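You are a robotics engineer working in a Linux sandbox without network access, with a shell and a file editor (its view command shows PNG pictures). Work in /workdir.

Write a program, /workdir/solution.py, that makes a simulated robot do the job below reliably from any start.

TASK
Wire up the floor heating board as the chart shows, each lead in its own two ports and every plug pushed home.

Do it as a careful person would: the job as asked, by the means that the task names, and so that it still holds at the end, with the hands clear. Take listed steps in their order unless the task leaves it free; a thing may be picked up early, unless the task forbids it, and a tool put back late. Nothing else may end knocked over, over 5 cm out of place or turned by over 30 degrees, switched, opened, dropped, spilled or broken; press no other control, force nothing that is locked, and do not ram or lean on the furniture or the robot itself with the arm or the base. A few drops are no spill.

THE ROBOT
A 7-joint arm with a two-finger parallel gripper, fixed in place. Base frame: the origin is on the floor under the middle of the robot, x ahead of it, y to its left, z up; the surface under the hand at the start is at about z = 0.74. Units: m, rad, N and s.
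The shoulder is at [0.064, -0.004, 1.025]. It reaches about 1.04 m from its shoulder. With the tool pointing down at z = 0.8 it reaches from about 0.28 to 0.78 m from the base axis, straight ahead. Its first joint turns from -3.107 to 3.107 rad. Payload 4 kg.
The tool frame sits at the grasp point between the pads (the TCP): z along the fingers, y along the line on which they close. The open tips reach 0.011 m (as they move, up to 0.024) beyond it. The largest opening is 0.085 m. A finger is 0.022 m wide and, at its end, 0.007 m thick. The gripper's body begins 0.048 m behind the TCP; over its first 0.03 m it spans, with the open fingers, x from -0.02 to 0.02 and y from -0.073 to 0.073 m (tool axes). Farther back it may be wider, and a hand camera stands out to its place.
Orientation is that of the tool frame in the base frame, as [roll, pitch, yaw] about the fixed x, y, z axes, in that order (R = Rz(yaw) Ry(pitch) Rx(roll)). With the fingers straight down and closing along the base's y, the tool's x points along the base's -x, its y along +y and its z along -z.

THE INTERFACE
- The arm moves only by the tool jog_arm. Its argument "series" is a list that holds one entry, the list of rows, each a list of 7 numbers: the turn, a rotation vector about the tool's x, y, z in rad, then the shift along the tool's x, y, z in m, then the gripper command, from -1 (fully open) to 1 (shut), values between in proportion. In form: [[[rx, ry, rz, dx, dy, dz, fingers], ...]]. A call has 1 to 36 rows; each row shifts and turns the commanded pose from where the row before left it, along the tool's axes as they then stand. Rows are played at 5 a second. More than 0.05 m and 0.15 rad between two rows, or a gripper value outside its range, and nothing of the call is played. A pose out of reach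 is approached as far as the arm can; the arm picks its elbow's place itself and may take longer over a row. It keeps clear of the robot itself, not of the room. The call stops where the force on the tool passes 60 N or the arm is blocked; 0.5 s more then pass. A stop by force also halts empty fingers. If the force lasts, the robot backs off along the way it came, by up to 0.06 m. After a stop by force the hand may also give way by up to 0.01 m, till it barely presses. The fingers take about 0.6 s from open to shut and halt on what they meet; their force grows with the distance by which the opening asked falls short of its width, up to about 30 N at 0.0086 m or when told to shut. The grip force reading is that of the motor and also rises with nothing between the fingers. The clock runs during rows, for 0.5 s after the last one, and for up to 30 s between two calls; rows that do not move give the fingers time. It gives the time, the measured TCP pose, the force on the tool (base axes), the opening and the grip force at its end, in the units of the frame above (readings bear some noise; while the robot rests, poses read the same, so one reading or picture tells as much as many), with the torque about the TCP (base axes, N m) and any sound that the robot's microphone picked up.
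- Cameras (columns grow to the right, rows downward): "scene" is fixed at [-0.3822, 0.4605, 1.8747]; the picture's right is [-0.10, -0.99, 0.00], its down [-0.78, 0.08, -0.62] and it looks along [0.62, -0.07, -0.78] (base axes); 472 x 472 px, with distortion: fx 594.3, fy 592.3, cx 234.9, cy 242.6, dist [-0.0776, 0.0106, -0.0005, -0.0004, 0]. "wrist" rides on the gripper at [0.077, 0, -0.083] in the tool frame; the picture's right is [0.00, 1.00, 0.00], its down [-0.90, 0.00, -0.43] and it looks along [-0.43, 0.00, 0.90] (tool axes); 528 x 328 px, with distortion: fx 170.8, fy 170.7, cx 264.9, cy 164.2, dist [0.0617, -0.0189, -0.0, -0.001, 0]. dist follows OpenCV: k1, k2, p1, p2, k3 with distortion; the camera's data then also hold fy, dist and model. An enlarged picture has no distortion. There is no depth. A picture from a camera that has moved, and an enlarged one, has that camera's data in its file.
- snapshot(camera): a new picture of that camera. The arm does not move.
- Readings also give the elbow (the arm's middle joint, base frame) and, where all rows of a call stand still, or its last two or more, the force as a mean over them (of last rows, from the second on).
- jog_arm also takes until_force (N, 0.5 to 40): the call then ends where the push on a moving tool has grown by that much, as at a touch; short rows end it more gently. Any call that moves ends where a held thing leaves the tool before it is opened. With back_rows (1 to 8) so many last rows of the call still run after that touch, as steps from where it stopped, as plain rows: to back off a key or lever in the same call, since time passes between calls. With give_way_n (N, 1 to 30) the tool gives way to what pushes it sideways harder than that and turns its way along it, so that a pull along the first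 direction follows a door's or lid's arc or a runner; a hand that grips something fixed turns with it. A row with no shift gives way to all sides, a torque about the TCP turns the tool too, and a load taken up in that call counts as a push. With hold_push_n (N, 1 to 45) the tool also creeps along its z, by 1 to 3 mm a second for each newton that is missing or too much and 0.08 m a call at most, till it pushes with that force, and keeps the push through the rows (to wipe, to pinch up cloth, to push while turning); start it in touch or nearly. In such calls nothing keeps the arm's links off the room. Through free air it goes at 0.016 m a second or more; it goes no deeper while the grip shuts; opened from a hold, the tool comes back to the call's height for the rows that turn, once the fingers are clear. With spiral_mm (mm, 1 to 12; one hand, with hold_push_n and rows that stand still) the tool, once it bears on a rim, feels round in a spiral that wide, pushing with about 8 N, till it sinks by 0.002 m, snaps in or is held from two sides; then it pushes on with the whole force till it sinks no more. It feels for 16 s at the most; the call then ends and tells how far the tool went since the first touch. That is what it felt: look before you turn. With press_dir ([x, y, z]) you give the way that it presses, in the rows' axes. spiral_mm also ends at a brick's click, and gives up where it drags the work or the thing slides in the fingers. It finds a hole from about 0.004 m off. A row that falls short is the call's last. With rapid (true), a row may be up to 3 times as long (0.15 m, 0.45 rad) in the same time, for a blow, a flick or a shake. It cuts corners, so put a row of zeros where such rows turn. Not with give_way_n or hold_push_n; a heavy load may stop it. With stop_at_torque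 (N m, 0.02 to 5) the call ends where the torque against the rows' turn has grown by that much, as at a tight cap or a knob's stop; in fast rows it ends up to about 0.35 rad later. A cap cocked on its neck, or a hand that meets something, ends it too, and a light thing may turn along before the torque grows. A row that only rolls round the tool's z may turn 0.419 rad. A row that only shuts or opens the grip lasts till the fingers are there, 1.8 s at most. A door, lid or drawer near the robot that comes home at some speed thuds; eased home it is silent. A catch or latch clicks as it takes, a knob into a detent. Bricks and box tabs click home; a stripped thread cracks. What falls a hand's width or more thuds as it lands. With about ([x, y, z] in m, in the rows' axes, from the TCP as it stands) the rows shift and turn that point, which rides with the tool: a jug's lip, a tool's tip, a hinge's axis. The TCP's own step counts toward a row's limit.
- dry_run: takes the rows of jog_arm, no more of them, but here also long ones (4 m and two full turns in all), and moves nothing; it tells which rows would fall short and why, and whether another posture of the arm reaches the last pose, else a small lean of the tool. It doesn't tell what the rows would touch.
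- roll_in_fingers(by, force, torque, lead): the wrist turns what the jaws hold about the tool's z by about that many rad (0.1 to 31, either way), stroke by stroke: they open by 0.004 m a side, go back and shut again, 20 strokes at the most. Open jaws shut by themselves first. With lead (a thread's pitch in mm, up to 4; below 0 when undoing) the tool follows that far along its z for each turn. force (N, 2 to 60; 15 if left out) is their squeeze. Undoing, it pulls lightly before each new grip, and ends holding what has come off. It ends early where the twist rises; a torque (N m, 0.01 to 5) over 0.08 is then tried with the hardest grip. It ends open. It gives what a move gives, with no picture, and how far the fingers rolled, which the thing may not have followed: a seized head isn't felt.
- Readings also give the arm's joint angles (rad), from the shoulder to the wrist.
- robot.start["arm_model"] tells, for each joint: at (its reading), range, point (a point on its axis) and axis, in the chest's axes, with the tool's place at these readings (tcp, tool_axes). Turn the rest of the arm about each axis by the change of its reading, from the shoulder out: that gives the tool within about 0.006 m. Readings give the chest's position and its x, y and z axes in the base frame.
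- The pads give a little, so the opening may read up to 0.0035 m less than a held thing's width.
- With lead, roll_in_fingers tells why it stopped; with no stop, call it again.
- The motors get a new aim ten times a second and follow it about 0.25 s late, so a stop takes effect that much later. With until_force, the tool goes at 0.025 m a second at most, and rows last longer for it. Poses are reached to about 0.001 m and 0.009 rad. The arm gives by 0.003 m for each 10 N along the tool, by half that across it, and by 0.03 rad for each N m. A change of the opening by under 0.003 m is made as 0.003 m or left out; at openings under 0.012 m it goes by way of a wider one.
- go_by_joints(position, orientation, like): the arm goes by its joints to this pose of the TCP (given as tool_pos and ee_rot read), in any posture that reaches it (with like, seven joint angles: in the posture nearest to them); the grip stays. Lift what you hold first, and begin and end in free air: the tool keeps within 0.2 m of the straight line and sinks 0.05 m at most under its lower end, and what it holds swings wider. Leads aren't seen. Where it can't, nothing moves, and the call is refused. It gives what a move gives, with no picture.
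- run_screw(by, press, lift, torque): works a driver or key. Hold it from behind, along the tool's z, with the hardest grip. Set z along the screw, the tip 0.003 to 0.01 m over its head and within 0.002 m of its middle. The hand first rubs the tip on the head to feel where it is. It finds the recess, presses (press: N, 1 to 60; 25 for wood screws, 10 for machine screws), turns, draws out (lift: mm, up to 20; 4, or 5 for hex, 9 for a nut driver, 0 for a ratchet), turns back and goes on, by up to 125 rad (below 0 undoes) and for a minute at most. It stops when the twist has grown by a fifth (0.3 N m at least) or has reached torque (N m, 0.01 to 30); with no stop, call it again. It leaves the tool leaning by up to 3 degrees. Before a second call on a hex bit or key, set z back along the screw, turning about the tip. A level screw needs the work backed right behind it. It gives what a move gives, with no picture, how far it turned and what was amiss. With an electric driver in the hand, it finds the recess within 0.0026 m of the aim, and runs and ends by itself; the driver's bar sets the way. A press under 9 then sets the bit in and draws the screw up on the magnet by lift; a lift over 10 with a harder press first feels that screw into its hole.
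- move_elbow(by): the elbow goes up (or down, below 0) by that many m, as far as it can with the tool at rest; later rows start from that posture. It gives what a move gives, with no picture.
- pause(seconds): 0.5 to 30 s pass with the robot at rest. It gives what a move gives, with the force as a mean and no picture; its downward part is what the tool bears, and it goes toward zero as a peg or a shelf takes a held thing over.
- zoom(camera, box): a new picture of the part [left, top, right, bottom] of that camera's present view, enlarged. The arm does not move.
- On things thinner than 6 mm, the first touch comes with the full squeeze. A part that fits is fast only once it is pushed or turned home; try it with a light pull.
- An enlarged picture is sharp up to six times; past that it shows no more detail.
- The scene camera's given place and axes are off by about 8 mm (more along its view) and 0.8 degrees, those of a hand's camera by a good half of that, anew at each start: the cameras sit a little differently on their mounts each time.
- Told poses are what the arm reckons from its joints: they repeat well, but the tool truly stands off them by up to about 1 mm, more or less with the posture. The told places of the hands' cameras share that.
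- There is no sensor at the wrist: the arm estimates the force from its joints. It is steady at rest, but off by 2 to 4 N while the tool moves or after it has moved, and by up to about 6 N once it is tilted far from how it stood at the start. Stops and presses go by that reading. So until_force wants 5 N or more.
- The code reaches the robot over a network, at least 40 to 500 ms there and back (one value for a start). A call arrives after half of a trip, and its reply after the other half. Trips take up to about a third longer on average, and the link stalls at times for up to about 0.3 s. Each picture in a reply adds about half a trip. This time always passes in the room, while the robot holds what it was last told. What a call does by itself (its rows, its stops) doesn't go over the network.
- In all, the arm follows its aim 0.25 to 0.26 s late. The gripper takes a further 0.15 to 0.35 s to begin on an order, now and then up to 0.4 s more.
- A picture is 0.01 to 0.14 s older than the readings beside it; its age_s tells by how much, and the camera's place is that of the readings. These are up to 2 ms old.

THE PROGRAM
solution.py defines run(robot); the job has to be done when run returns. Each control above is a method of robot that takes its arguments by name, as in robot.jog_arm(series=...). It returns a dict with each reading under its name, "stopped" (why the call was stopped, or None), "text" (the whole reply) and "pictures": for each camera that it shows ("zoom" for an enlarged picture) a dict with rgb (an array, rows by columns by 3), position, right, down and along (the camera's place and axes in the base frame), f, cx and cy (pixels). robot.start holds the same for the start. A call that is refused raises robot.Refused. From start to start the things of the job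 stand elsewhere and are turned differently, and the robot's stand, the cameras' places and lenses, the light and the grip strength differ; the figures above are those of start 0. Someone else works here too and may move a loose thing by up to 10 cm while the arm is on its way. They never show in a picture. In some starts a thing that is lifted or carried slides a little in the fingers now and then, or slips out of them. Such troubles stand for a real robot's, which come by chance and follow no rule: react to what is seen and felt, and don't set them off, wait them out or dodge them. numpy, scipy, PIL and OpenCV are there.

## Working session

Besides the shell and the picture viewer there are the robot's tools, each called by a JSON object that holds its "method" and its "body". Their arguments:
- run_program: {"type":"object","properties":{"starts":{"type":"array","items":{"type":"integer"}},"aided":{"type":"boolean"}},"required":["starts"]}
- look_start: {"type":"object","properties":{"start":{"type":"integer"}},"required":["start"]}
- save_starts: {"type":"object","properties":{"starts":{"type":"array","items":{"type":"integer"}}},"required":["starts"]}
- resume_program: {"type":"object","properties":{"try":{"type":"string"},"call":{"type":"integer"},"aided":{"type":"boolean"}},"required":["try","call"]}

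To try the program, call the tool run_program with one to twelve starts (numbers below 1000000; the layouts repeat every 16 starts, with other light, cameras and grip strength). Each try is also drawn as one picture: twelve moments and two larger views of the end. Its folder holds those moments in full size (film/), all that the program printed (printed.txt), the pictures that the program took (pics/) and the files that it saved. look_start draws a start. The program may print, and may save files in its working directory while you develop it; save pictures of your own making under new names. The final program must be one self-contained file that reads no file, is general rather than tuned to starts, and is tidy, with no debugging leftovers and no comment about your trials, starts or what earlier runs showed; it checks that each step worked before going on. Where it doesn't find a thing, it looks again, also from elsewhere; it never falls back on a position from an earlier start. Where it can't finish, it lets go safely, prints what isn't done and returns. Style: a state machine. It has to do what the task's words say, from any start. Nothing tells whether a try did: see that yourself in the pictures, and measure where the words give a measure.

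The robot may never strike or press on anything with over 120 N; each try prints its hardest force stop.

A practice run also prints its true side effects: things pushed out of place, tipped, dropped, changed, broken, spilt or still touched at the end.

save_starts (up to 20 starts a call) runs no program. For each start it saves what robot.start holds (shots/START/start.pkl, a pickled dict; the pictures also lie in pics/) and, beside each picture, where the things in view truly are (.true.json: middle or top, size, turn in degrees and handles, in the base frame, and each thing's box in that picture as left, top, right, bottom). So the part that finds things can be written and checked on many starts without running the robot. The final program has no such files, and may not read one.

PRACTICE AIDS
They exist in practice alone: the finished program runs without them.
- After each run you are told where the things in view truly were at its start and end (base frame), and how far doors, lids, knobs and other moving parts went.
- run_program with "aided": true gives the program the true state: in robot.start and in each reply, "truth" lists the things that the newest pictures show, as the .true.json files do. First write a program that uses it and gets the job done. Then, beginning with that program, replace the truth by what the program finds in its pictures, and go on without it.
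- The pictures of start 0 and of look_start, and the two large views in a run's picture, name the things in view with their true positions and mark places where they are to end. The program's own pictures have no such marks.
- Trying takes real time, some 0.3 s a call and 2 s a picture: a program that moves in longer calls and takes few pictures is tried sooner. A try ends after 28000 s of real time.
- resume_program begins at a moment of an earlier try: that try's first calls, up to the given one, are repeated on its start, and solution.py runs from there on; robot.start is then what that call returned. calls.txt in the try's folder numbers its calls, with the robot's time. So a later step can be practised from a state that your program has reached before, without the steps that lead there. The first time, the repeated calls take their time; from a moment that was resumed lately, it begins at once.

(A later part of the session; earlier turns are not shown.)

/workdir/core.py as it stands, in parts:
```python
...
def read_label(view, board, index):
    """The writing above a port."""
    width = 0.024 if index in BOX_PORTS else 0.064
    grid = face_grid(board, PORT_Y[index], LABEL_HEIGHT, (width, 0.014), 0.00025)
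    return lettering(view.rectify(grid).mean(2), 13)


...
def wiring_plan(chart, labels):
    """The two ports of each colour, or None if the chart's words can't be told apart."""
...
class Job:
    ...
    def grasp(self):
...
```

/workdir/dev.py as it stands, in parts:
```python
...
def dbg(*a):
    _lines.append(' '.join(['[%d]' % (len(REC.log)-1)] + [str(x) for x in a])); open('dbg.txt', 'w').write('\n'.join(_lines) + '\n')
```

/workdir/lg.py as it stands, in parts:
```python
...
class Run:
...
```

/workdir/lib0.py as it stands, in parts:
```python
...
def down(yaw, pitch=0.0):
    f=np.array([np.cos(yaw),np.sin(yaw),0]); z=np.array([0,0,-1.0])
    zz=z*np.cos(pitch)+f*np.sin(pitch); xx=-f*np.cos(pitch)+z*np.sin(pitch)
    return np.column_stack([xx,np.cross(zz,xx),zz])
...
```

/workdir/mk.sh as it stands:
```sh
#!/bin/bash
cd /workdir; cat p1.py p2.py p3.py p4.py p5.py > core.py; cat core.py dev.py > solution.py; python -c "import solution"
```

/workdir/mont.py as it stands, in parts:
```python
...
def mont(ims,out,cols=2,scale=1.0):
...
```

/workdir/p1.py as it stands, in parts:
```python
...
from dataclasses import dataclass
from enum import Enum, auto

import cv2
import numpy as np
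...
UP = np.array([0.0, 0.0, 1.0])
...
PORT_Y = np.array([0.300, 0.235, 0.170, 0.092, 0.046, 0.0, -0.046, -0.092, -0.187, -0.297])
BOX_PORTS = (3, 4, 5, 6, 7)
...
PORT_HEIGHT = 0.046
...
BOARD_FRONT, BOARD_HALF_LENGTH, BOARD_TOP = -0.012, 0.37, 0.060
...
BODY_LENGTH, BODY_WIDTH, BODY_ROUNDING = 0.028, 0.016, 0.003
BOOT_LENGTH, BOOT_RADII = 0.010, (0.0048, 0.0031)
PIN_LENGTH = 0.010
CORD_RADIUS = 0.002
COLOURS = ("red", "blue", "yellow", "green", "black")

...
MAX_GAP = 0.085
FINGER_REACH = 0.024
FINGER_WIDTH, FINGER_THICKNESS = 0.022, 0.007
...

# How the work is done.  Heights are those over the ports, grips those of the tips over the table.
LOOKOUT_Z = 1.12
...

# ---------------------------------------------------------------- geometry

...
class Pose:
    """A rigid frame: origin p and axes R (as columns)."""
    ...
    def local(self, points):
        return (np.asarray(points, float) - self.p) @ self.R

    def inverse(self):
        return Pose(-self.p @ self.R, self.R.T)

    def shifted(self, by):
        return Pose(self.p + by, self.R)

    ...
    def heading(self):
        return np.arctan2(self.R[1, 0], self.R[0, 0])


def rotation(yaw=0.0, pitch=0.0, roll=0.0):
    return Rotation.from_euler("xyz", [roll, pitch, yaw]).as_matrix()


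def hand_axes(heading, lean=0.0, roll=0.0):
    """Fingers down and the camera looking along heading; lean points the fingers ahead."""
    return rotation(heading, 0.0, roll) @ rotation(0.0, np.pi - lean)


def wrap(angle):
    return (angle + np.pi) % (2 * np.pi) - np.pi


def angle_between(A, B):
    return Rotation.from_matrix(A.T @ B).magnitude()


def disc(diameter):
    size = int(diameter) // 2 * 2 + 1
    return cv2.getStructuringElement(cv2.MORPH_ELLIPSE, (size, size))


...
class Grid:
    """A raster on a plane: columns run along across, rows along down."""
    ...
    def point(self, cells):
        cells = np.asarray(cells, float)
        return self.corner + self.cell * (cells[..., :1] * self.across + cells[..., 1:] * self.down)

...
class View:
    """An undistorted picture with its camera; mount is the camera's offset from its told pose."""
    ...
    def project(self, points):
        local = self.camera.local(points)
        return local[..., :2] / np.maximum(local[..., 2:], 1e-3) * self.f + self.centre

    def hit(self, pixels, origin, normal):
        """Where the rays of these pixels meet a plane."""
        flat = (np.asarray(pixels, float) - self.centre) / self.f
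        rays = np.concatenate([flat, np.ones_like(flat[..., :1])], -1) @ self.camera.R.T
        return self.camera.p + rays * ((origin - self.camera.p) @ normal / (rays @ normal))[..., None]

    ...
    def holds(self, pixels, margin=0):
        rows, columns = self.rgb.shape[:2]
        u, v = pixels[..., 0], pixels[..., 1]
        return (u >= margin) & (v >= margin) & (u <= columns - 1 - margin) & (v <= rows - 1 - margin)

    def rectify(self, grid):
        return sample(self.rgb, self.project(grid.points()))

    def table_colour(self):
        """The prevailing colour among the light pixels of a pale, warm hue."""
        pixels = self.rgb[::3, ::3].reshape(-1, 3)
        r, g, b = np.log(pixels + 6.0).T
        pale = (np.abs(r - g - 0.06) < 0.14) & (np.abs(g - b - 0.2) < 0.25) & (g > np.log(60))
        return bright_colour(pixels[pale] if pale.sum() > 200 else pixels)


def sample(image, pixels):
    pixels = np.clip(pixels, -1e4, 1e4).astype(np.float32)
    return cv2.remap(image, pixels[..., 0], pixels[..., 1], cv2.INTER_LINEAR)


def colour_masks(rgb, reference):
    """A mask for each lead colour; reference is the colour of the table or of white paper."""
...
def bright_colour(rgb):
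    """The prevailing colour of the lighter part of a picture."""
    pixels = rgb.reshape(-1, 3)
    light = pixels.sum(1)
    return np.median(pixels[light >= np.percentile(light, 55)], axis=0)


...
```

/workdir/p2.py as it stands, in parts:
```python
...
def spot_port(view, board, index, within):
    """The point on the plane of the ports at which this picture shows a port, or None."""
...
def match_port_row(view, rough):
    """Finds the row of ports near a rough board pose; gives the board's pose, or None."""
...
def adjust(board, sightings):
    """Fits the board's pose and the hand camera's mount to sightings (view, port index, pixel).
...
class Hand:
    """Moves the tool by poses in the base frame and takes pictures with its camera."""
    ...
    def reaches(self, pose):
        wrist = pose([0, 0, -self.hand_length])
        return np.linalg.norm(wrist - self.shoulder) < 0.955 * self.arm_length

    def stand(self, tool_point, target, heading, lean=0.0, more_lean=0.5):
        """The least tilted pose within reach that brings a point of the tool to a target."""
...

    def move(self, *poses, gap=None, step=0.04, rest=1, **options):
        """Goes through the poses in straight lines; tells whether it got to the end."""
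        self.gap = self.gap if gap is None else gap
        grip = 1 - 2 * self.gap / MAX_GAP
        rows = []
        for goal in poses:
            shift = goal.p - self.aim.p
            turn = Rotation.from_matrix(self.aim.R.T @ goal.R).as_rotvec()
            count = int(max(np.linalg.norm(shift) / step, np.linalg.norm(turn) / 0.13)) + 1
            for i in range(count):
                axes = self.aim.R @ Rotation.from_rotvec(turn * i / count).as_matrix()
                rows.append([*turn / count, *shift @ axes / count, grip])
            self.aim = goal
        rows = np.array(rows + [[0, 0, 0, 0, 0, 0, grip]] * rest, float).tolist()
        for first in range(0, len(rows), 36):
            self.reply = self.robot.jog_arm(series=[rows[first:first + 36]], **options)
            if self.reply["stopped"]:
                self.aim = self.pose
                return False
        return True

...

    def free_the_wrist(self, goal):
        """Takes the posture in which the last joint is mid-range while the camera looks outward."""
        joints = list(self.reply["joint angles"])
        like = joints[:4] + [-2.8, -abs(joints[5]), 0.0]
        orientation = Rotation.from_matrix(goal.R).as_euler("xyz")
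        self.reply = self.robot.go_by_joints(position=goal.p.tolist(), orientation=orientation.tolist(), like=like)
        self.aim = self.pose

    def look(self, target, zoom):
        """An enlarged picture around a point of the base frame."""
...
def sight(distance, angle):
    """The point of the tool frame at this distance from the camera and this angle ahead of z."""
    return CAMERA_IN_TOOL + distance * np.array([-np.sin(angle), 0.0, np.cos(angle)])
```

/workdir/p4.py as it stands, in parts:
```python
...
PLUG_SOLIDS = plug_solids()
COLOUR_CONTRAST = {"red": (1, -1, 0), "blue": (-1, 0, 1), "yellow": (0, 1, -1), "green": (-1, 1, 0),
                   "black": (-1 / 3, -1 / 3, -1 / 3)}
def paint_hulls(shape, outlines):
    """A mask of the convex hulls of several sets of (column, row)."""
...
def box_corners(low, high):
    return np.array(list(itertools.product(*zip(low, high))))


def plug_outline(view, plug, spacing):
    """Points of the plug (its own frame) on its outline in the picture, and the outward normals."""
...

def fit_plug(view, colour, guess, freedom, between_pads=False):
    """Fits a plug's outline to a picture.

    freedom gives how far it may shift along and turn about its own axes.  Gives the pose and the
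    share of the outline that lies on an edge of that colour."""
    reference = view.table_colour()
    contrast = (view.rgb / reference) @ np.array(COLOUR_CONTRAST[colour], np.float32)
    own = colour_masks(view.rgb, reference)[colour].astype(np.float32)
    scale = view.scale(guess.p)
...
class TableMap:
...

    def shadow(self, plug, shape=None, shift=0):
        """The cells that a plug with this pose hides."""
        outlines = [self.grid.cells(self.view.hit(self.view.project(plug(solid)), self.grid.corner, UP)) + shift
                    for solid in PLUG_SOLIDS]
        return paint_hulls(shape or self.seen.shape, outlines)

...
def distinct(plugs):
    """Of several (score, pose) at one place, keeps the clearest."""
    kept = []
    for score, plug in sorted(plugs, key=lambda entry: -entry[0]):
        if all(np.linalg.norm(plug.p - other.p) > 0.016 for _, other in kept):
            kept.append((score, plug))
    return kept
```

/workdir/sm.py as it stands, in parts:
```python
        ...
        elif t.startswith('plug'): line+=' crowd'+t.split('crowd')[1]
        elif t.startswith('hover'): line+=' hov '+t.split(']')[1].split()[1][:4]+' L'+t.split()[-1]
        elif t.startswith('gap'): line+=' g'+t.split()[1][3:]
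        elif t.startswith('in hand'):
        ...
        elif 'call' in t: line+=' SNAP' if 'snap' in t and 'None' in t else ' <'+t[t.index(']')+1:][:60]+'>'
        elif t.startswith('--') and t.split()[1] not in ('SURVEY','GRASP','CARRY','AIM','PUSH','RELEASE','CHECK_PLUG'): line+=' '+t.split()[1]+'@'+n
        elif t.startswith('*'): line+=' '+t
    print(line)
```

View /workdir/v/a.png

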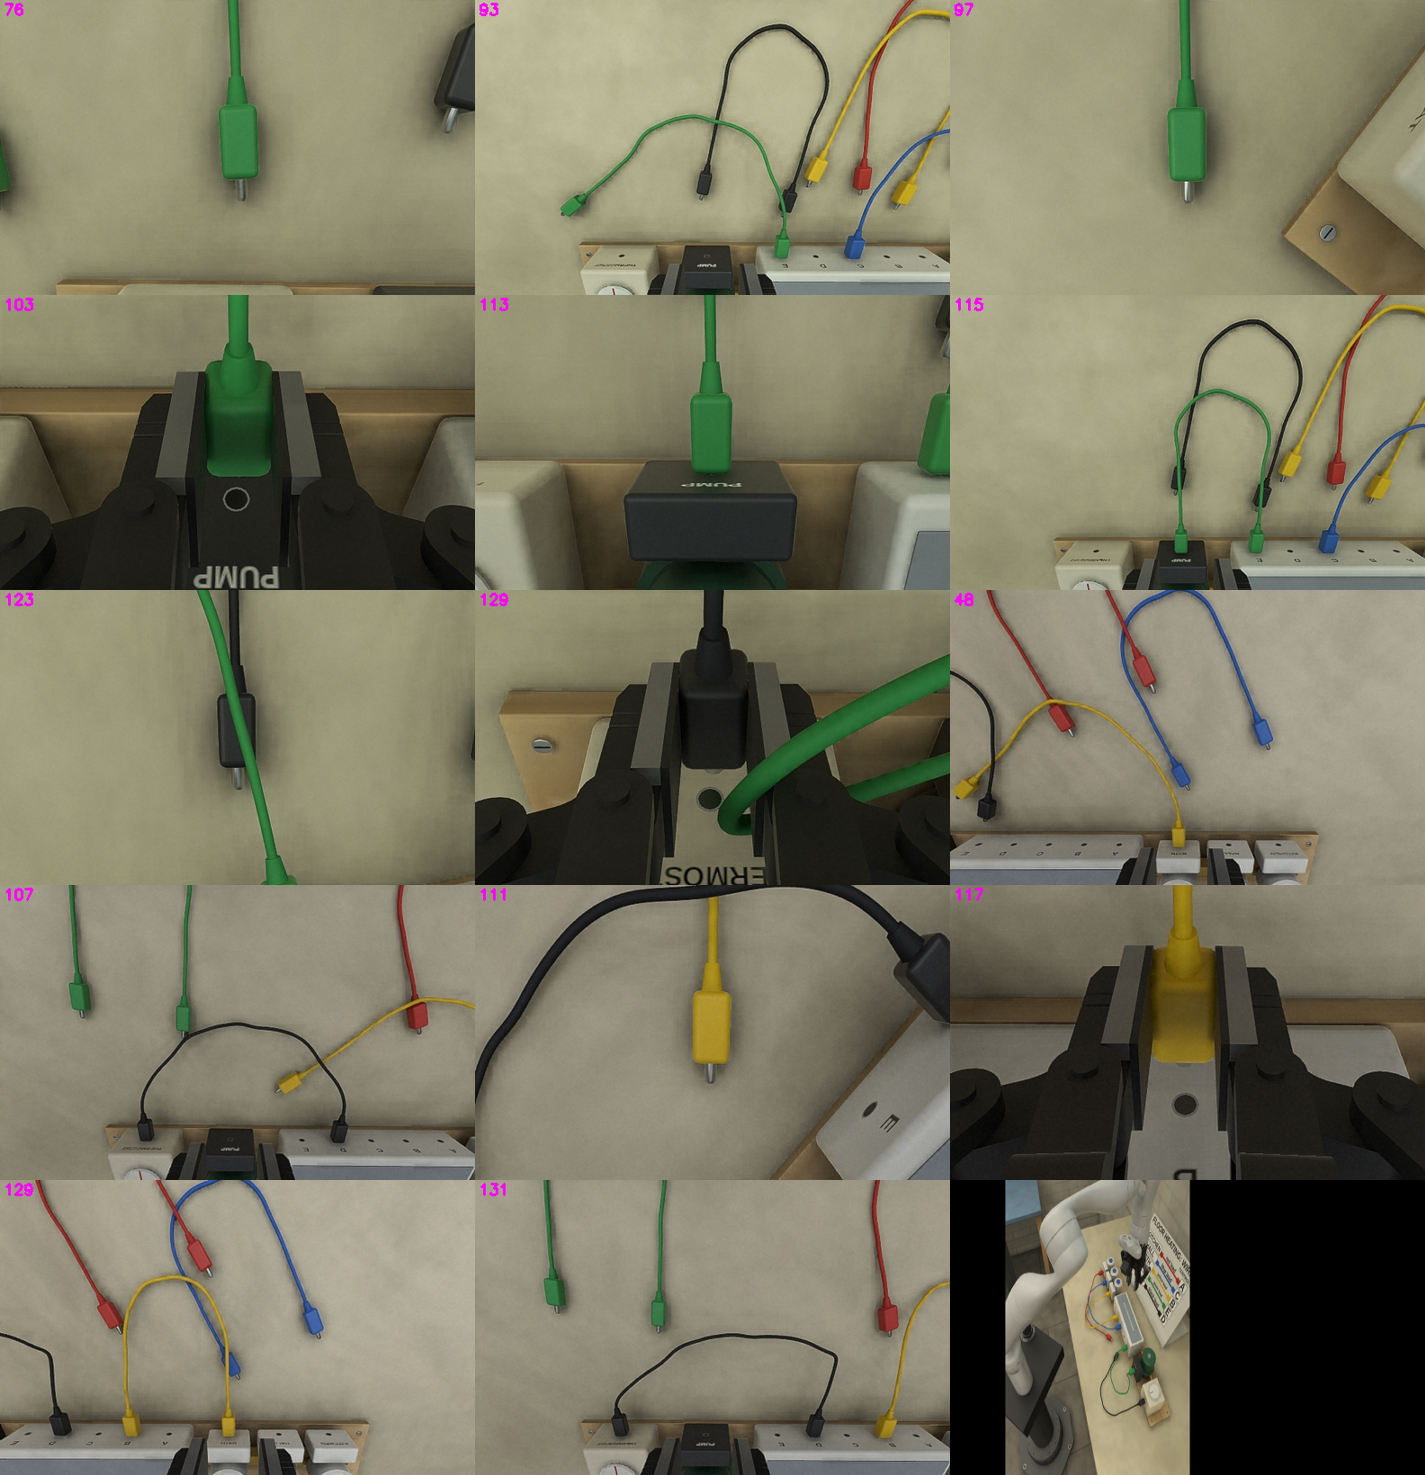

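```bash
cd /workdir; python - <<'E'
import re
s=open('p1.py').read()
s=s.replace("from enum import Enum, auto\n","from enum import Enum, auto\nfrom functools import cached_property\n")
s=s.replace('''        return np.arctan2(self.R[1, 0], self.R[0, 0])
''','''        return np.arctan2(self.R[1, 0], self.R[0, 0])

    @property
    def pitch(self):
        return -np.arcsin(self.R[2, 0])
''')
s=s.replace('''    def table_colour(self):
''','''    @cached_property
    def table_colour(self):
''')
s=s.replace('''        return bright_colour(pixels[pale] if pale.sum() > 200 else pixels)
''','''        return bright_colour(pixels[pale] if pale.sum() > 200 else pixels)

    @cached_property
    def masks(self):
        return {colour: mask.astype(np.float32) for colour, mask in colour_masks(self.rgb, self.table_colour).items()}
''')
a=s.index("# How the work is done."); b=s.index("# ---------------------------------------------------------------- geometry")
s=s[:a]+'''# How the work is done.  Heights are those over the ports, levels those over the table.
LOOKOUT_Z = 1.12
TRAVEL_HEIGHT, CARRY_HEIGHT = 0.100, 0.026
LOW_LEVEL, OVER_CORD_LEVEL, OVER_PLUG_LEVEL, HOVER_LEVEL = 0.0015, 0.005, 0.018, 0.058
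GRASP_GAP, GRIP_BEHIND = 0.026, 0.004
GRASP_LEANS = (0.2, 0.28, 0.36, 0.44, 0.52)
WIDEST_TURN = 1.75
AIM_BACK = 0.030
HARDEST_PUSH = 46.0
TRIES_PER_LEAD = 12

# How far a plug may be off its expected pose: shifts along, and turns about, its own axes.
LYING = np.array([0.005, 0.005, 0.0003, 0.02, 0.01, 0.2])
PROPPED = np.array([0.004, 0.004, 0.004, 0.1, 0.15, 0.2])
IN_HAND = np.array([0.003, 0.002, 0.002, 0.01, 0.1, 0.01])
IN_PORT = np.array([0.005, 0.001, 0.0003, 0.02, 0.01, 0.02])


'''+s[b:]
s=s.replace("CORD_RADIUS = 0.002\n","CORD_RADIUS, CORD_LENGTH = 0.002, 0.36\n")
open('p1.py','w').write(s)

s=open('p2.py').read()
a=s.index("    def move(self"); b=s.index("    def free_the_wrist")
s=s[:a]+'''    def move(self, *poses, gap=None, step=0.04, rest=1, guard=None, loaded=False):
        """Goes through the poses in straight lines; tells whether it got to the end.

        guard is the growth of force at which it stops; loaded says that the arm may be pressing."""
        self.gap = self.gap if gap is None else gap
        grip = 1 - 2 * self.gap / MAX_GAP
        rows = []
        for goal in poses:
            shift = goal.p - self.aim.p
            turn = Rotation.from_matrix(self.aim.R.T @ goal.R).as_rotvec()
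            count = int(max(np.linalg.norm(shift) / step, np.linalg.norm(turn) / 0.13)) + 1
            for i in range(count):
                axes = self.aim.R @ Rotation.from_rotvec(turn * i / count).as_matrix()
                rows.append([*turn / count, *shift @ axes / count, grip])
            self.aim = goal
        rows = np.array(rows + [[0, 0, 0, 0, 0, 0, grip]] * rest, float).tolist()
        options = {} if guard is None else {"until_force": guard}
        for first in range(0, len(rows), 36):
            self.reply = self.robot.jog_arm(series=[rows[first:first + 36]], **options)
            if self.reply["stopped"]:
                self.aim = self.pose
                return False
        off, turned = np.linalg.norm(self.pose.p - self.aim.p), angle_between(self.pose.R, self.aim.R)
        if not loaded and (off > 0.004 or turned > 0.015):
            self.aim = self.pose
        return loaded or (off < 0.015 and turned < 0.05)

    def true_up(self):
        """At rest in free air: the next move also takes out what the arm stands off its aim."""
        self.aim = Pose(self.pose.p, self.aim.R)

'''+s[b:]
open('p2.py','w').write(s)

s=open('p4.py').read()
a=s.index("def fit_plug("); b=s.index("    def shadow(")
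s=s[:a]+'''def plug_edges(view, colour, plug, span, between_pads):
    """Looks for the edge of a colour within span of a plug's outline.

    Gives the outline's points that have one, their normals, the edge pixels, and the share found."""
    scale = view.scale(plug.p)
    points, normals = plug_outline(view, plug, max(0.0006 * scale, 1.0))
    if between_pads:
        visible = np.abs(points[:, 1]) < BODY_WIDTH / 2 - 0.0008
        points, normals = points[visible], normals[visible]
    pixels = view.project(plug(points))
    steps = np.arange(-np.ceil(span * scale) - 4, np.ceil(span * scale) + 4.1, 0.5)
    probes = pixels[:, None] + steps[:, None] * normals[:, None]
    values = sample(view.rgb, probes) / view.table_colour @ np.array(COLOUR_CONTRAST[colour])
    inside = sample(view.masks[colour], probes) > 0.5
    fall = (values[:, 6:-10] - values[:, 10:-6]) * (inside[:, :-16] & ~inside[:, 16:] & view.holds(probes[:, 8:-8], 3))
    found = fall.max(1) > 0.025
    peak = np.clip(fall - 0.75 * fall.max(1, keepdims=True), 0, None)[found]
    peak *= np.abs(np.arange(fall.shape[1]) - peak.argmax(1)[:, None]) <= 3
    edges = pixels[found] + normals[found] * (peak @ steps[8:-8] / peak.sum(1))[:, None]
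    return points[found], normals[found], edges, found.mean()


def fit_plug(views, colour, guess, freedom, between_pads=False):
    """Fits a plug's outline to pictures.

    freedom gives how far it may shift along and turn about its own axes.  Gives the pose and the
    share of the outline that lies on an edge of that colour, in the worst picture."""
    def posed(x):
        return guess @ Pose(x[:3], Rotation.from_rotvec(x[3:]).as_matrix())

    def errors(x):
        return [((view.project(posed(x)(points)) - edges) * normals).sum(1) / view.scale(guess.p)
                for view, (points, normals, edges, _) in zip(views, traced)]

    def misfits(x):
        scaled = np.concatenate(errors(x)) / (span / 3)
        return np.concatenate([scaled / (1 + scaled ** 2) ** 0.35, x / freedom])

    if not all(view.scale(guess.p) > 0 and view.holds(view.project(guess.p)) for view in views):
        return guess, 0.0
    x = np.zeros(6)
    for span in (0.004, 0.003, 0.002, 0.001, 0.001):
        traced = [plug_edges(view, colour, posed(x), span, between_pads) for view in views]
        if min(len(points) for points, *_ in traced) < 12:
            return guess, 0.0
        x = least_squares(misfits, x, x_scale=freedom, max_nfev=15).x
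    return posed(x), min(share * np.mean(np.abs(error) < max(0.0005, 1 / view.scale(guess.p)))
                         for view, (*_, share), error in zip(views, traced, errors(x)))


class TableMap:
    """What one picture shows on a level over the table, seen from above, a cell to the millimetre.

    frame gives the map's middle, its level and its upward direction (x); seated are the plugs in ports."""

    def __init__(self, view, board, frame, size, seated):
        self.view = view
        self.grid = Grid(frame.p, -frame.R[:, 1], -frame.R[:, 0], size, 0.001)
        points = self.grid.points()
        pixels = view.project(points)
        fingers = [view.project(view.tool(box_corners((-0.014, -wide, back), (0.014, wide, front))))
                   for wide, back, front in ((0.035, -0.02, FINGER_REACH + 0.002), (0.075, -0.05, -0.012))]
        plugged = [view.project(plug(solid)) for plug in seated for solid in PLUG_SOLIDS[:2]]
        covered = cv2.dilate(paint_hulls(view.rgb.shape[:2], fingers + plugged), disc(5))
        x, y, _ = np.moveaxis(board.local(points), -1, 0)
        on_board = (x > BOARD_FRONT) & (np.abs(y) < BOARD_HALF_LENGTH + 0.3 * np.maximum(x, 0))
        self.seen = view.holds(pixels) & ~on_board & (sample(covered, pixels) == 0)
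        self.masks = {colour: (sample(mask, pixels) > 0.5) & self.seen for colour, mask in view.masks.items()}
        self.things = np.any(list(self.masks.values()), axis=0)

'''+s[b:]
open('p4.py','w').write(s)
E
cat > p5.py <<'E'


# ---------------------------------------------------------------- planning

def seat(board, port, back=0.0):
    """The pose of a plug that is home in a port, or stands back from there."""
    return Pose(board([-BODY_LENGTH / 2 - back, PORT_Y[port], 0.0]), board.R)


def at_height(pose, z):
    return Pose(np.array([*pose.p[:2], z]), pose.R)


def hand_points():
    """Points that fill the outline of the fingers, their links and the camera (tool frame)."""
    pad = GRASP_GAP / 2
    layers = ((FINGER_REACH, 0.0, 0.011, pad + 0.007), (-0.008, 0.0, 0.0135, pad + 0.014),
              (-0.016, 0.0, 0.0195, pad + 0.014), (-0.027, 0.0, 0.0195, pad + 0.032),
              (-0.070, 0.0, 0.0195, 0.068), (-0.065, 0.075, 0.025, 0.045))
    return np.array([[middle + x, y, z] for z, middle, deep, wide in layers
                     for x in np.linspace(-deep, deep, 5) for y in np.linspace(-wide, wide, 13)])


HAND_POINTS = hand_points()


def clear_of_board(tool, board, ports):
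    """Whether the hand can come down to this pose beside the board and the plugs in these ports."""
    x, y, z = board.local(tool(HAND_POINTS)).T
    front = np.where(z < 0.018 - PORT_HEIGHT, BOARD_FRONT, -0.003)
    hits = (x > front) & (np.abs(y) < BOARD_HALF_LENGTH) & (z < BOARD_TOP + 0.004)
    for port in ports:
        hits |= (x > -0.042) & (np.abs(y - PORT_Y[port]) < 0.011) & (z < 0.011)
    return not hits.any()


def lowest_tip(tool):
    """The height of the lowest corner of the finger tips."""
    wide = GRASP_GAP / 2 + FINGER_THICKNESS
    return tool(box_corners((-FINGER_WIDTH / 2, -wide, FINGER_REACH), (FINGER_WIDTH / 2, wide, FINGER_REACH)))[:, 2].min()


def with_tips_at(tool, z):
    return tool.shifted((z - lowest_tip(tool)) * UP)


def holding(plug, lean, roll=0.0):
    """The tool pose that holds a plug deep between the pads, leaning against its axis."""
    axes = rotation(plug.heading, plug.pitch, roll) @ hand_axes(0.0, lean)
    tool = Pose(plug([-GRIP_BEHIND, 0.0, 0.0]) - axes @ [0.0, 0.0, FINGER_REACH], axes)
    return with_tips_at(tool, plug.p[2] - BODY_WIDTH / 2 + LOW_LEVEL)


def loop_outline(ports):
    """Where the cord between two ports will stand, in the board's x and y."""
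    middle, half = PORT_Y[ports].mean(), np.ptp(PORT_Y[ports]) / 2
    depth = np.sqrt(2 * (CORD_LENGTH / np.pi) ** 2 - half ** 2)
    angles = np.linspace(0, np.pi, 25)
    bow = np.column_stack([-BODY_LENGTH - BOOT_LENGTH - depth * np.sin(angles), middle + half * np.cos(angles)])
    return np.vstack([[0, middle + half], bow, [0, middle - half]]).astype(np.float32)


def hindrance(ports, places):
    """How much a lead in these ports would be in the way of plugs that lie at these places."""
    total = 0.0
    for x, y in places:
        inside = cv2.pointPolygonTest(loop_outline(ports), (float(x), float(y)), True)
        total += (inside > 0) + 2 * np.exp(-(inside / 0.03) ** 2)
        total += 5 * (x > -0.085 and np.abs(PORT_Y[ports] - y).min() < 0.05)
    return total


class Surroundings:
    """What lies around the place of a grasp: raised cords, other plugs, and cords flat on the table."""

    def __init__(self, maps, plug, colour, raised_colours):
        floor = maps[0]
        self.grid = floor.grid
        columns, rows = np.meshgrid(np.arange(floor.grid.columns), np.arange(floor.grid.rows))
        self.x, self.y = 0.001 * (rows.mean() - rows), 0.001 * (columns.mean() - columns)
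        shadow = floor.shadow(plug) > 0
        lying_on_it = {c for c in COLOURS if c != colour and (solid(floor.masks[c], 3) & shadow).sum() > 12}
        self.raised = np.zeros_like(shadow)
        for level in maps:
            x, y, _ = np.moveaxis(plug.local(level.grid.points()), -1, 0)
            own = grown(level.shadow(plug), 7) | ((x < 0) & (np.abs(y) < 0.008 - 0.6 * x))
            for c in set(raised_colours) | (lying_on_it if level is floor else set()):
                self.raised |= solid(level.masks[c] & ~(own & (c == colour)), 3)
        others = floor.things & ~grown(shadow, 5)
        self.bulky = grown(solid(others, 9), 9)
        self.flat = solid(others, 3) & ~self.raised
        self.unseen = ~floor.seen
        self.fingers = ((np.abs(self.x + GRIP_BEHIND) < FINGER_WIDTH / 2 + 0.002)
                        & (np.abs(self.y) < GRASP_GAP / 2 + FINGER_THICKNESS + 0.003))

    def tip_level(self):
        """How far down the finger tips can go."""
        beside = self.fingers & (np.abs(self.y) > 0.006)
        return OVER_CORD_LEVEL if (self.flat & beside).sum() > 8 else LOW_LEVEL

    def entries(self):
        """Shifts from the grasp to places where the fingers can come down and the plug go up, best first."""
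        nose = (self.x > 0) & (self.x < BODY_LENGTH / 2 + PIN_LENGTH + 0.002) & (np.abs(self.y) < BODY_WIDTH / 2 + 0.001)
        middle = np.s_[self.grid.rows // 2 - 30:self.grid.rows // 2 + 31, self.grid.columns // 2 - 30:self.grid.columns // 2 + 31]
        hits = sum(cv2.filter2D(things.astype(np.float32), -1, shape[middle].astype(np.float32))
                   for things, shape in ((self.raised, self.fingers | nose), (self.bulky, self.fingers)))
        unseen = cv2.filter2D(self.unseen.astype(np.float32), -1, self.fingers[middle].astype(np.float32))
        in_line = np.abs(self.y) < 0.0005
        free = (hits < 4) & (unseen < 0.3 * self.fingers.sum()) & (np.abs(self.x) < 0.075) & (np.abs(self.y) < 0.065)
        if (self.bulky & self.fingers).sum() > 4:
            free &= in_line
        cost = np.where(self.x < 0, -self.x, 1.5 * self.x) + np.where(in_line, 0.0, 0.025 + 1.5 * np.abs(self.y))
        cells = np.argwhere(free)[np.argsort(cost[free])][:600:3, ::-1]
        return self.grid.point(cells) - self.grid.point([self.grid.columns // 2, self.grid.rows // 2])


def solid(mask, diameter):
    """The parts of a mask that are at least this many cells thick."""
    return cv2.morphologyEx(mask.astype(np.uint8), cv2.MORPH_OPEN, disc(diameter)) > 0


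def grown(mask, diameter):
    return cv2.dilate(mask.astype(np.uint8), disc(diameter)) > 0


def cord_places(table, colour, plug):
    """Poses along the first stretch of a plug's cord, with x toward the plug."""
    place = Pose(plug([-BODY_LENGTH / 2 - 0.004, 0.0, 0.0]), rotation(plug.heading))
    own = table.masks[colour].astype(np.float32)
    for _ in range(8):
        turns = np.linspace(-0.7, 0.7, 29)
        rays = np.array([[place(rotation(turn) @ [-s, 0, 0]) for s in np.linspace(0.006, 0.024, 10)] for turn in turns])
        scores = sample(own, table.grid.cells(rays)).mean(1)
        if scores.max() < 0.3:
            return
        axes = place.R @ rotation(turns[scores > 0.85 * scores.max()].mean())
        place = Pose(place.p - 0.012 * axes[:, 0], axes)
        yield place


@dataclass
class Grasp:
    """The tool's pose, its lean against the thing's axis, and the shift to where the hand comes down."""
    tool: Pose
    lean: float
    entry: np.ndarray
E
cat > p6.py <<'E'


# ---------------------------------------------------------------- the job

class State(Enum):
    FIND_BOARD = auto()
    MEASURE_PORTS = auto()
    READ_CHART = auto()
    SURVEY = auto()
    INSPECT = auto()
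    PULL_CLEAR = auto()
    PICK_UP = auto()
    CARRY = auto()
    AIM = auto()
    PUSH = auto()
    SET_DOWN = auto()
    RELEASE = auto()
    CHECK_PLUG = auto()
    GRIP_AGAIN = auto()
    CHECK_ALL = auto()
    WITHDRAW = auto()
    DONE = auto()


class Job:
    """Each state has a method of its name, which does the step, checks it and gives the next state."""

    def __init__(self, robot):
        self.robot, self.hand = robot, Hand(robot)
        self.board, self.sightings, self.labels = None, [], {}
        self.wiring = {}        # colour: its two ports
        self.home = set()       # the ports whose plugs were seen to be home
        self.tries = Counter()
        # The step in hand: its lead and port, where the plug lay, the picture of it from above,
        # the way to take it, and its pose in the tool's frame.
        self.colour = self.port = self.plug = self.top_view = self.grasp = self.grip = None

    def run(self):
        state = State.FIND_BOARD
        while state is not State.DONE:
            dbg('--', state.name, self.colour, self.port, 't', self.hand.reply['time'])
            try:
                state = getattr(self, state.name.lower())()
            except self.robot.Refused as refusal:
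                print("A call was refused:", refusal)
                state = State.DONE if state is State.WITHDRAW else State.WITHDRAW

    # ------------------------------------------------------------ looking

    @property
    def table(self):
        return self.board.p[2] - PORT_HEIGHT

    def rise(self, height):
        """Goes straight up until the finger tips are at least this high."""
        if lowest_tip(self.hand.aim) < height - 0.008:
            self.hand.move(with_tips_at(self.hand.aim, height), step=0.03, rest=0)

    def look_at(self, target, heading, lean, distance, angle, zoom, gap=GRASP_GAP):
        """Takes the empty hand's camera over the board or the table, and a picture from there."""
        pose = self.hand.stand(sight(distance, angle), target, heading, lean)
        for _ in range(2):
            self.rise(self.board.p[2] + TRAVEL_HEIGHT)
            if pose is None or self.hand.move(pose, gap=gap):
                break
        return self.hand.look(target, zoom)

    def search_views(self):
        """Pictures that may show the board: those of the start, then from several other places."""
        yield from (View(self.robot.start["pictures"][camera]) for camera in ("scene", "wrist"))
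        for bearing in (0.6, 0.1, 1.1, -0.4):
            self.hand.move(Pose(rotation(bearing) @ [0.38, 0.0, LOOKOUT_Z], self.hand.aim.R))
            yield from (View(self.robot.snapshot(camera=camera)["pictures"][camera]) for camera in ("wrist", "scene"))

    def measure(self, view, within):
        """Adds the ports that a picture shows to the fit of the board and the camera's mount."""
        points = {port: spot_port(view, self.board, port, within) for port in range(len(PORT_Y))}
        self.sightings += [(view, port, view.project(point)) for port, point in points.items() if point is not None]
        if not self.sightings:
            return np.inf
        self.board, self.hand.mount, misfit = adjust(self.board, self.sightings)
        return misfit

    def map_table(self, view, frame, size, level=BODY_WIDTH / 2):
        frame = at_height(Pose(frame.p, rotation(frame.heading)), self.table + level)
        return TableMap(view, self.board, frame, size, [seat(self.board, port) for port in self.home])

    def loose_plugs(self, table, colour):
        """The plugs of a colour that a map shows, as (support, pose)."""
        fits = [fit_plug([table.view], colour, plug, LYING) for _, plug in table.plugs(colour)]
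        return [(support, plug) for plug, support in fits if support > 0.35]

    def stands_out(self, view, colour, port):
        """How far a picture shows a plug to stand out of its port, or None if it isn't there."""
        home = seat(self.board, port)
        fits = [fit_plug([view], colour, seat(self.board, port, back), IN_PORT) for back in (0.0, 0.005)]
        plug, support = max(fits, key=lambda fit: fit[1])
        dbg('seated', home.local(plug.p) * 1000, support)
        return -home.local(plug.p)[0] if support > 0.4 else None

    # ------------------------------------------------------------ choosing

    def open_ports(self, colour):
        return [port for port in self.wiring[colour] if port not in self.home]

    def retry(self, state=State.SURVEY):
        """Counts a step that went wrong against the lead in hand."""
        self.tries[self.colour] += 1
        return state if self.tries[self.colour] < TRIES_PER_LEAD else State.SURVEY

    def next_lead(self, places):
        """The lead to go on with: one that is begun, else that which leaves the others most free."""
        def cost(order):
            first = order[0]
            return (sum(hindrance(self.wiring[a], places[b]) for a, b in itertools.combinations(order, 2))
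                    + 8 * len(places[first]) + 4 * self.tries[first] - places[first][:, 0].max())

        return min(itertools.permutations(places), key=cost)[0]

    def plan_grasp(self, thing, port=None):
        """How to take a plug so that it can be pushed into a port, or a cord (no port); or None."""
        maps = [self.map_table(self.top_view, thing, (0.22, 0.22), level) for level in (0.008, 0.026, 0.044)]
        raised = [colour for colour in COLOURS if len(self.open_ports(colour)) < 2]
        around = Surroundings(maps, self.plug, self.colour, raised)
        entries = around.entries()

        def possible(tool):
            return self.hand.reaches(tool) and clear_of_board(tool, self.board, self.home)

        for roll, lean in itertools.product((0.0, 0.08, -0.08, 0.16, -0.16, 0.24, -0.24), GRASP_LEANS):
            tool = holding(thing, lean, roll)
            tool = with_tips_at(tool, max(lowest_tip(tool), self.table + around.tip_level()))
            if possible(tool) and (port is None or self.hand.reaches(holding(seat(self.board, port, -0.02), lean))):
                for entry in entries:
                    if possible(tool.shifted(entry)) and possible(tool.shifted(entry / 2)):
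                        dbg('*entry', (entry @ thing.R * 1000)[:2].round(), 'lvl', round(1000 * (lowest_tip(tool) - self.table), 1), 'L', lean, roll)
                        return Grasp(tool, lean, entry)
        return None

    # ------------------------------------------------------------ handling

    def take(self, least_gap, most_gap):
        """Comes down at the entry, slides in (which pushes raised cords aside) and shuts the fingers."""
        hand, tool, entry = self.hand, self.grasp.tool, self.grasp.entry
        sideways = abs(entry @ tool.R[:, 1]) > 0.001
        level = self.table + (OVER_PLUG_LEVEL if sideways else OVER_CORD_LEVEL)
        slide = with_tips_at(tool, max(level, lowest_tip(tool)))
        there = hand.move(with_tips_at(tool, self.table + HOVER_LEVEL).shifted(entry), step=0.02)
        hand.true_up()
        there = there and hand.move(slide.shifted(entry), slide, tool, step=0.01, guard=8)
        if there or np.linalg.norm(hand.pose.p - tool.p) < 0.003:
            hand.move(gap=0.0, rest=2, loaded=True)
            dbg('gap', hand.reply['finger_gap'], (hand.pose.p - tool.p) * 1000)
            if least_gap < hand.reply["finger_gap"] < most_gap:
                return True
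            hand.move(gap=GRASP_GAP)
        return False

    def held(self):
        return 0.0135 < self.hand.reply["finger_gap"] < 0.0178

    def carrying(self, plug):
        """The tool pose that brings the held plug to a pose."""
        return plug @ self.grip.inverse()

    def from_home(self):
        """Where the held plug is, by the arm's reckoning, relative to its place in the port."""
        return seat(self.board, self.port).local(self.hand.pose(self.grip.p))

    def press(self, offset):
        """Pushes the held plug at its port in steps; tells how that ended: home, stuck or missed."""
        hand = self.hand

        def go(back, **options):
            return hand.move(self.carrying(seat(self.board, self.port, back).shifted(offset)), step=0.008, **options)

        if -self.from_home()[0] > PIN_LENGTH:
            go(PIN_LENGTH + 0.005)
            hand.true_up()
        idle = hand.force
        for back in np.arange(0.002, -0.032, -0.003):
            free = go(back, rest=2, loaded=True)
            force, out = (idle - hand.force) @ self.board.R[:, 0], -self.from_home()[0]
            dbg('push', round(back * 1000), round(out * 1000, 1), round(force, 1), self.from_home()[1:] * 1000)
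            if "snap" in hand.reply["text"]:
                return "home"
            if force > 14 and out > 0.008:
                go(PIN_LENGTH + 0.008)
                return "missed"
            if force > HARDEST_PUSH or out < -0.004 or not free:
                break
        return "stuck"

    def unload(self):
        """Takes the push off the held plug without pulling at it."""
        self.hand.move(self.hand.aim.shifted(self.board.R[:, 0] * ((self.hand.pose.p - self.hand.aim.p) @ self.board.R[:, 0])),
                       step=0.01, loaded=True)

    # ------------------------------------------------------------ states

    def find_board(self):
        hand, wrist_is_free = self.hand, False
        hand.move(at_height(hand.pose, LOOKOUT_Z))
        for view in self.search_views():
            self.board = find_board(view)
            if self.board is None:
                continue
            if not wrist_is_free:
                hand.free_the_wrist(at_height(Pose(self.board([-0.2, 0, 0]), hand_axes(self.board.heading)), LOOKOUT_Z))
                wrist_is_free = True
            view = self.look_at(self.board.p, self.board.heading, 0.45, 0.33, 0.38, 1.15, MAX_GAP)
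            self.board = match_port_row(view, self.board)
            if self.board is not None:
                self.measure(view, 0.012)
                return State.MEASURE_PORTS
        return State.WITHDRAW

    def measure_ports(self):
        self.tries["board"] += 1
        nearer = 0.015 * (self.tries["board"] - 1)
        for y, turn, ports in ((0.235, 0, (0, 1, 2)), (0.15, 0.6, ()), (0.05, -0.6, ()), (0.0, 0, BOX_PORTS),
                               (-0.05, 0.6, ()), (-0.14, -0.6, ()), (-0.245, 0, (8, 9))):
            stance = (0.0, 0.23, 0.85, 2.6) if turn else (0.5 + 3 * nearer, 0.25 - nearer, 0.47, 3.4 - 20 * nearer)
            view = self.look_at(self.board([0, y, 0]), self.board.heading + turn, *stance, MAX_GAP)
            misfit = self.measure(view, 0.010)
            self.labels.update({port: view for port in ports})
        dbg('board', self.board.p, np.degrees(self.board.heading), self.hand.mount.p * 1000, misfit * 1000, len(self.sightings))
        if misfit < 0.0005 and len(self.sightings) >= 20:
            return State.READ_CHART
        return State.MEASURE_PORTS if self.tries["board"] < 3 else State.WITHDRAW

    def read_chart(self):
        labels = [read_label(self.labels[port], self.board, port) for port in range(len(PORT_Y))]
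        for y, zoom in ((0.0, 1.4), (0.12, 1.4), (-0.12, 1.4), (0.0, 1.1)):
            chart = read_chart(self.look_at(self.board([0.27, y, 0.09]), self.board.heading, 0.6, 0.40, 0.15, zoom), self.board)
            self.wiring = chart and wiring_plan(chart, labels)
            dbg(self.wiring)
            if self.wiring:
                return State.SURVEY
        return State.MEASURE_PORTS if self.tries["board"] < 3 else State.WITHDRAW

    def survey(self):
        wanted = [colour for colour in COLOURS if self.open_ports(colour) and self.tries[colour] < TRIES_PER_LEAD]
        if not wanted:
            return State.CHECK_ALL
        side = np.sign(self.board.local(self.hand.pose.p)[1]) or 1
        found = {colour: [] for colour in wanted}
        for x, y in ((-0.15, 0.18), (-0.15, -0.18), (-0.2, -0.38), (-0.22, 0.0), (-0.2, 0.38)):
            spot = Pose(self.board([x, side * y, -PORT_HEIGHT]), self.board.R)
            table = self.map_table(self.look_at(spot.p, spot.heading, 0.0, 0.33, 0.06, 1.6), spot, (0.8, 0.5))
            for colour in wanted:
                found[colour] = distinct(found[colour] + self.loose_plugs(table, colour))[:len(self.open_ports(colour))]
            if all(len(found[colour]) == len(self.open_ports(colour)) for colour in wanted):
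                break
        for colour in wanted:
            dbg(colour, ' '.join('(%.3f %.3f %d %.2f)' % (*self.board.local(p.p)[:2], np.degrees(wrap(p.heading - self.board.heading)), s) for s, p in found[colour]))
        plugs = {colour: sorted((plug for _, plug in found[colour]), key=lambda plug: -self.board.local(plug.p)[1])
                 for colour in wanted if found[colour]}
        if not plugs:
            self.tries.update(wanted * 4)
            return State.SURVEY
        places = {colour: np.array([self.board.local(plug.p)[:2] for plug in plugs[colour]]) for colour in plugs}
        self.colour = self.next_lead(places)
        ports = self.open_ports(self.colour)
        leading = -1 if places[self.colour][:, 1].mean() > PORT_Y[ports].mean() else 0
        self.port, self.plug = ports[leading], plugs[self.colour][leading]
        return State.INSPECT

    def inspect(self):
        turn = np.clip(wrap(self.plug.heading - self.board.heading), -WIDEST_TURN, WIDEST_TURN)
        self.top_view = self.look_at(self.plug.p, self.board.heading + turn, 0.0, 0.26, 0.0, 2.4)
        table = self.map_table(self.top_view, self.plug, (0.22, 0.22))
        near = [plug for _, plug in self.loose_plugs(table, self.colour) if np.linalg.norm(plug.p - self.plug.p) < 0.025]
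        if not near:
            dbg('*not there')
            return self.retry()
        self.plug = near[0]
        dbg('plug', self.plug.p, np.degrees(self.plug.heading) - 90)
        if abs(wrap(self.plug.heading - self.board.heading)) <= WIDEST_TURN:
            self.grasp = self.plan_grasp(self.plug, self.port)
            if self.grasp is not None:
                return State.PICK_UP
        return State.PULL_CLEAR

    def pull_clear(self):
        """Draws a plug that can't be taken as it lies into the open by its cord, turning it toward the board."""
        hand = self.hand
        for place in cord_places(self.map_table(self.top_view, self.plug, (0.26, 0.26)), self.colour, self.plug):
            astray = wrap(place.heading - self.board.heading)
            facing = astray if abs(astray) < np.pi / 2 else wrap(astray + np.pi)
            self.grasp = self.plan_grasp(at_height(Pose(place.p, rotation(self.board.heading + facing)), self.table + BODY_WIDTH / 2))
            if self.grasp is not None:
                break
        else:
            return self.retry()
        tool = self.grasp.tool
        hand.move(with_tips_at(tool, self.board.p[2] + TRAVEL_HEIGHT).shifted(self.grasp.entry))
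        if self.take(0.001, 0.011):
            turn = np.clip(facing - astray, -WIDEST_TURN, WIDEST_TURN) - facing
            away = np.clip(self.board.local(tool.p)[0] + 0.22, 0.02, 0.07) * -self.board.R[:, 0]
            lifted = tool.shifted(0.004 * UP)
            hand.move(lifted, Pose(lifted.p + away, rotation(turn) @ tool.R), step=0.01, guard=8)
            hand.move(gap=GRASP_GAP)
        return self.retry()

    def pick_up(self):
        hand, tool = self.hand, self.grasp.tool
        if not hand.move(*(with_tips_at(tool, z) for z in (self.board.p[2] + TRAVEL_HEIGHT, self.table + HOVER_LEVEL)), step=0.03):
            return self.retry()
        plug, support = fit_plug([self.top_view, hand.look(self.plug.p, 3.4)], self.colour, self.plug, PROPPED)
        dbg('hover', self.plug.local(plug.p) * 1000, plug.pitch, support)
        self.plug = plug
        self.grasp = self.plan_grasp(plug, self.port) if support > 0.3 else None
        if self.grasp is None or not self.take(0.0135, 0.0178):
            return self.retry()
        self.grip = Pose(hand.pose.local(plug.p) * [1, 0, 1], hand_axes(0.0, self.grasp.lean).T)
        return State.CARRY

    def carry(self):
        hand = self.hand
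        lifted = hand.aim.shifted(0.005 * UP)
        clear = lifted.shifted(self.grasp.entry)
        high = clear.shifted((self.board.p[2] + CARRY_HEIGHT - clear(self.grip.p)[2]) * UP)
        over = seat(self.board, self.port, AIM_BACK + 0.012).shifted(CARRY_HEIGHT * UP)
        arrived = hand.move(lifted, clear, high, self.carrying(over), self.carrying(seat(self.board, self.port, AIM_BACK)),
                            step=0.02, rest=2, guard=10)
        dbg('gap', hand.reply['finger_gap'], 'F', hand.force, (hand.pose.p - hand.aim.p) * 1000, hand.reply['joint angles'])
        if not self.held():
            hand.move(gap=GRASP_GAP)
            return self.retry()
        return State.AIM if arrived else State.SET_DOWN

    def aim(self):
        """Sees how the plug sits between the pads and where the port is, both in one picture."""
        hand = self.hand
        expected = hand.pose @ self.grip
        view = hand.look(expected([0.010, 0, 0]), 3.4)
        guesses = [expected @ Pose(np.array([x, 0.0, 0.0]), rotation(0.0, pitch)) for x, pitch in ((0, 0), (-0.005, 0), (0.005, 0), (0, 0.25), (0, -0.25))]
        plug, support = fit_plug([view], self.colour, expected, IN_HAND, between_pads=True)
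        if support < 0.9:
            plug, support = max((fit_plug([view], self.colour, guess, IN_HAND, between_pads=True) for guess in guesses), key=lambda fit: fit[1])
        hole = spot_port(view, self.board, self.port, 0.004)
        slip = expected.inverse() @ plug
        dbg('in hand', slip.p * 1000, Rotation.from_matrix(slip.R).as_rotvec(), support, 'hole', None if hole is None else (self.board.local(hole) - [0, PORT_Y[self.port], 0]) * 1000)
        dbg_truth(self, expected)
        self.grip = self.grip @ Pose(slip.p, rotation(0.0, slip.pitch))
        self.offset = np.zeros(3) if hole is None else hole - self.board([0.0, PORT_Y[self.port], 0.0])
        at_home = self.carrying(seat(self.board, self.port))
        fit_to_push = support > 0.5 and hand.reaches(at_home) and clear_of_board(at_home.shifted(-0.002 * self.board.R[:, 0]), self.board, ())
        return State.PUSH if fit_to_push else State.SET_DOWN

    def push(self):
        hand = self.hand
        for height in (0.0, 0.003, -0.003):
            outcome = self.press(self.offset + height * UP)
            if outcome != "missed" or not self.held():
                break
        if outcome == "home":
            return State.RELEASE
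        if outcome == "stuck":
            self.unload()
            home = seat(self.board, self.port)
            plug, support = fit_plug([hand.look(home.p, 3.4)], self.colour, seat(self.board, self.port, 0.003), IN_PORT, between_pads=True)
            dbg('*stuck', home.local(plug.p) * 1000, support)
            if support > 0.5 and home.local(plug.p)[0] > -0.0055:
                return State.RELEASE
        hand.move(hand.aim.shifted(-0.02 * self.board.R[:, 0]), step=0.008, loaded=True)
        return State.SET_DOWN

    def set_down(self):
        """Lays the held plug back where it was lifted, to take it anew."""
        hand = self.hand
        spot = at_height(Pose(self.plug.p + self.grasp.entry, rotation(self.plug.heading)), self.table + BODY_WIDTH / 2)
        height = self.board.p[2] + CARRY_HEIGHT
        if np.linalg.norm((hand.pose(self.grip.p) - spot.p)[:2]) > 0.01:
            hand.move(self.carrying(at_height(hand.aim @ self.grip, height)), self.carrying(at_height(spot, height)), step=0.02, guard=10)
        hand.move(with_tips_at(hand.aim, self.table + LOW_LEVEL), step=0.01, guard=6)
        hand.move(gap=GRASP_GAP)
        return self.retry()

    def release(self):
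        hand = self.hand
        self.unload()
        hand.move(gap=GRASP_GAP, loaded=True)
        hand.move(hand.aim.shifted(-0.004 * self.board.R[:, 0]), rest=0)
        return State.CHECK_PLUG

    def check_plug(self):
        home = seat(self.board, self.port)
        for lean in (0.15, 0.4):
            out = self.stands_out(self.look_at(home.p, self.board.heading, lean, 0.22, 0.0, 3.0), self.colour, self.port)
            if out is not None:
                break
        if out is None:
            return self.retry()
        if out > 0.0018:
            self.plug = seat(self.board, self.port, out)
            return self.retry(State.GRIP_AGAIN)
        self.home.add(self.port)
        return State.SURVEY

    def grip_again(self):
        """Takes a plug that stands out of its port, to push it once more."""
        hand = self.hand
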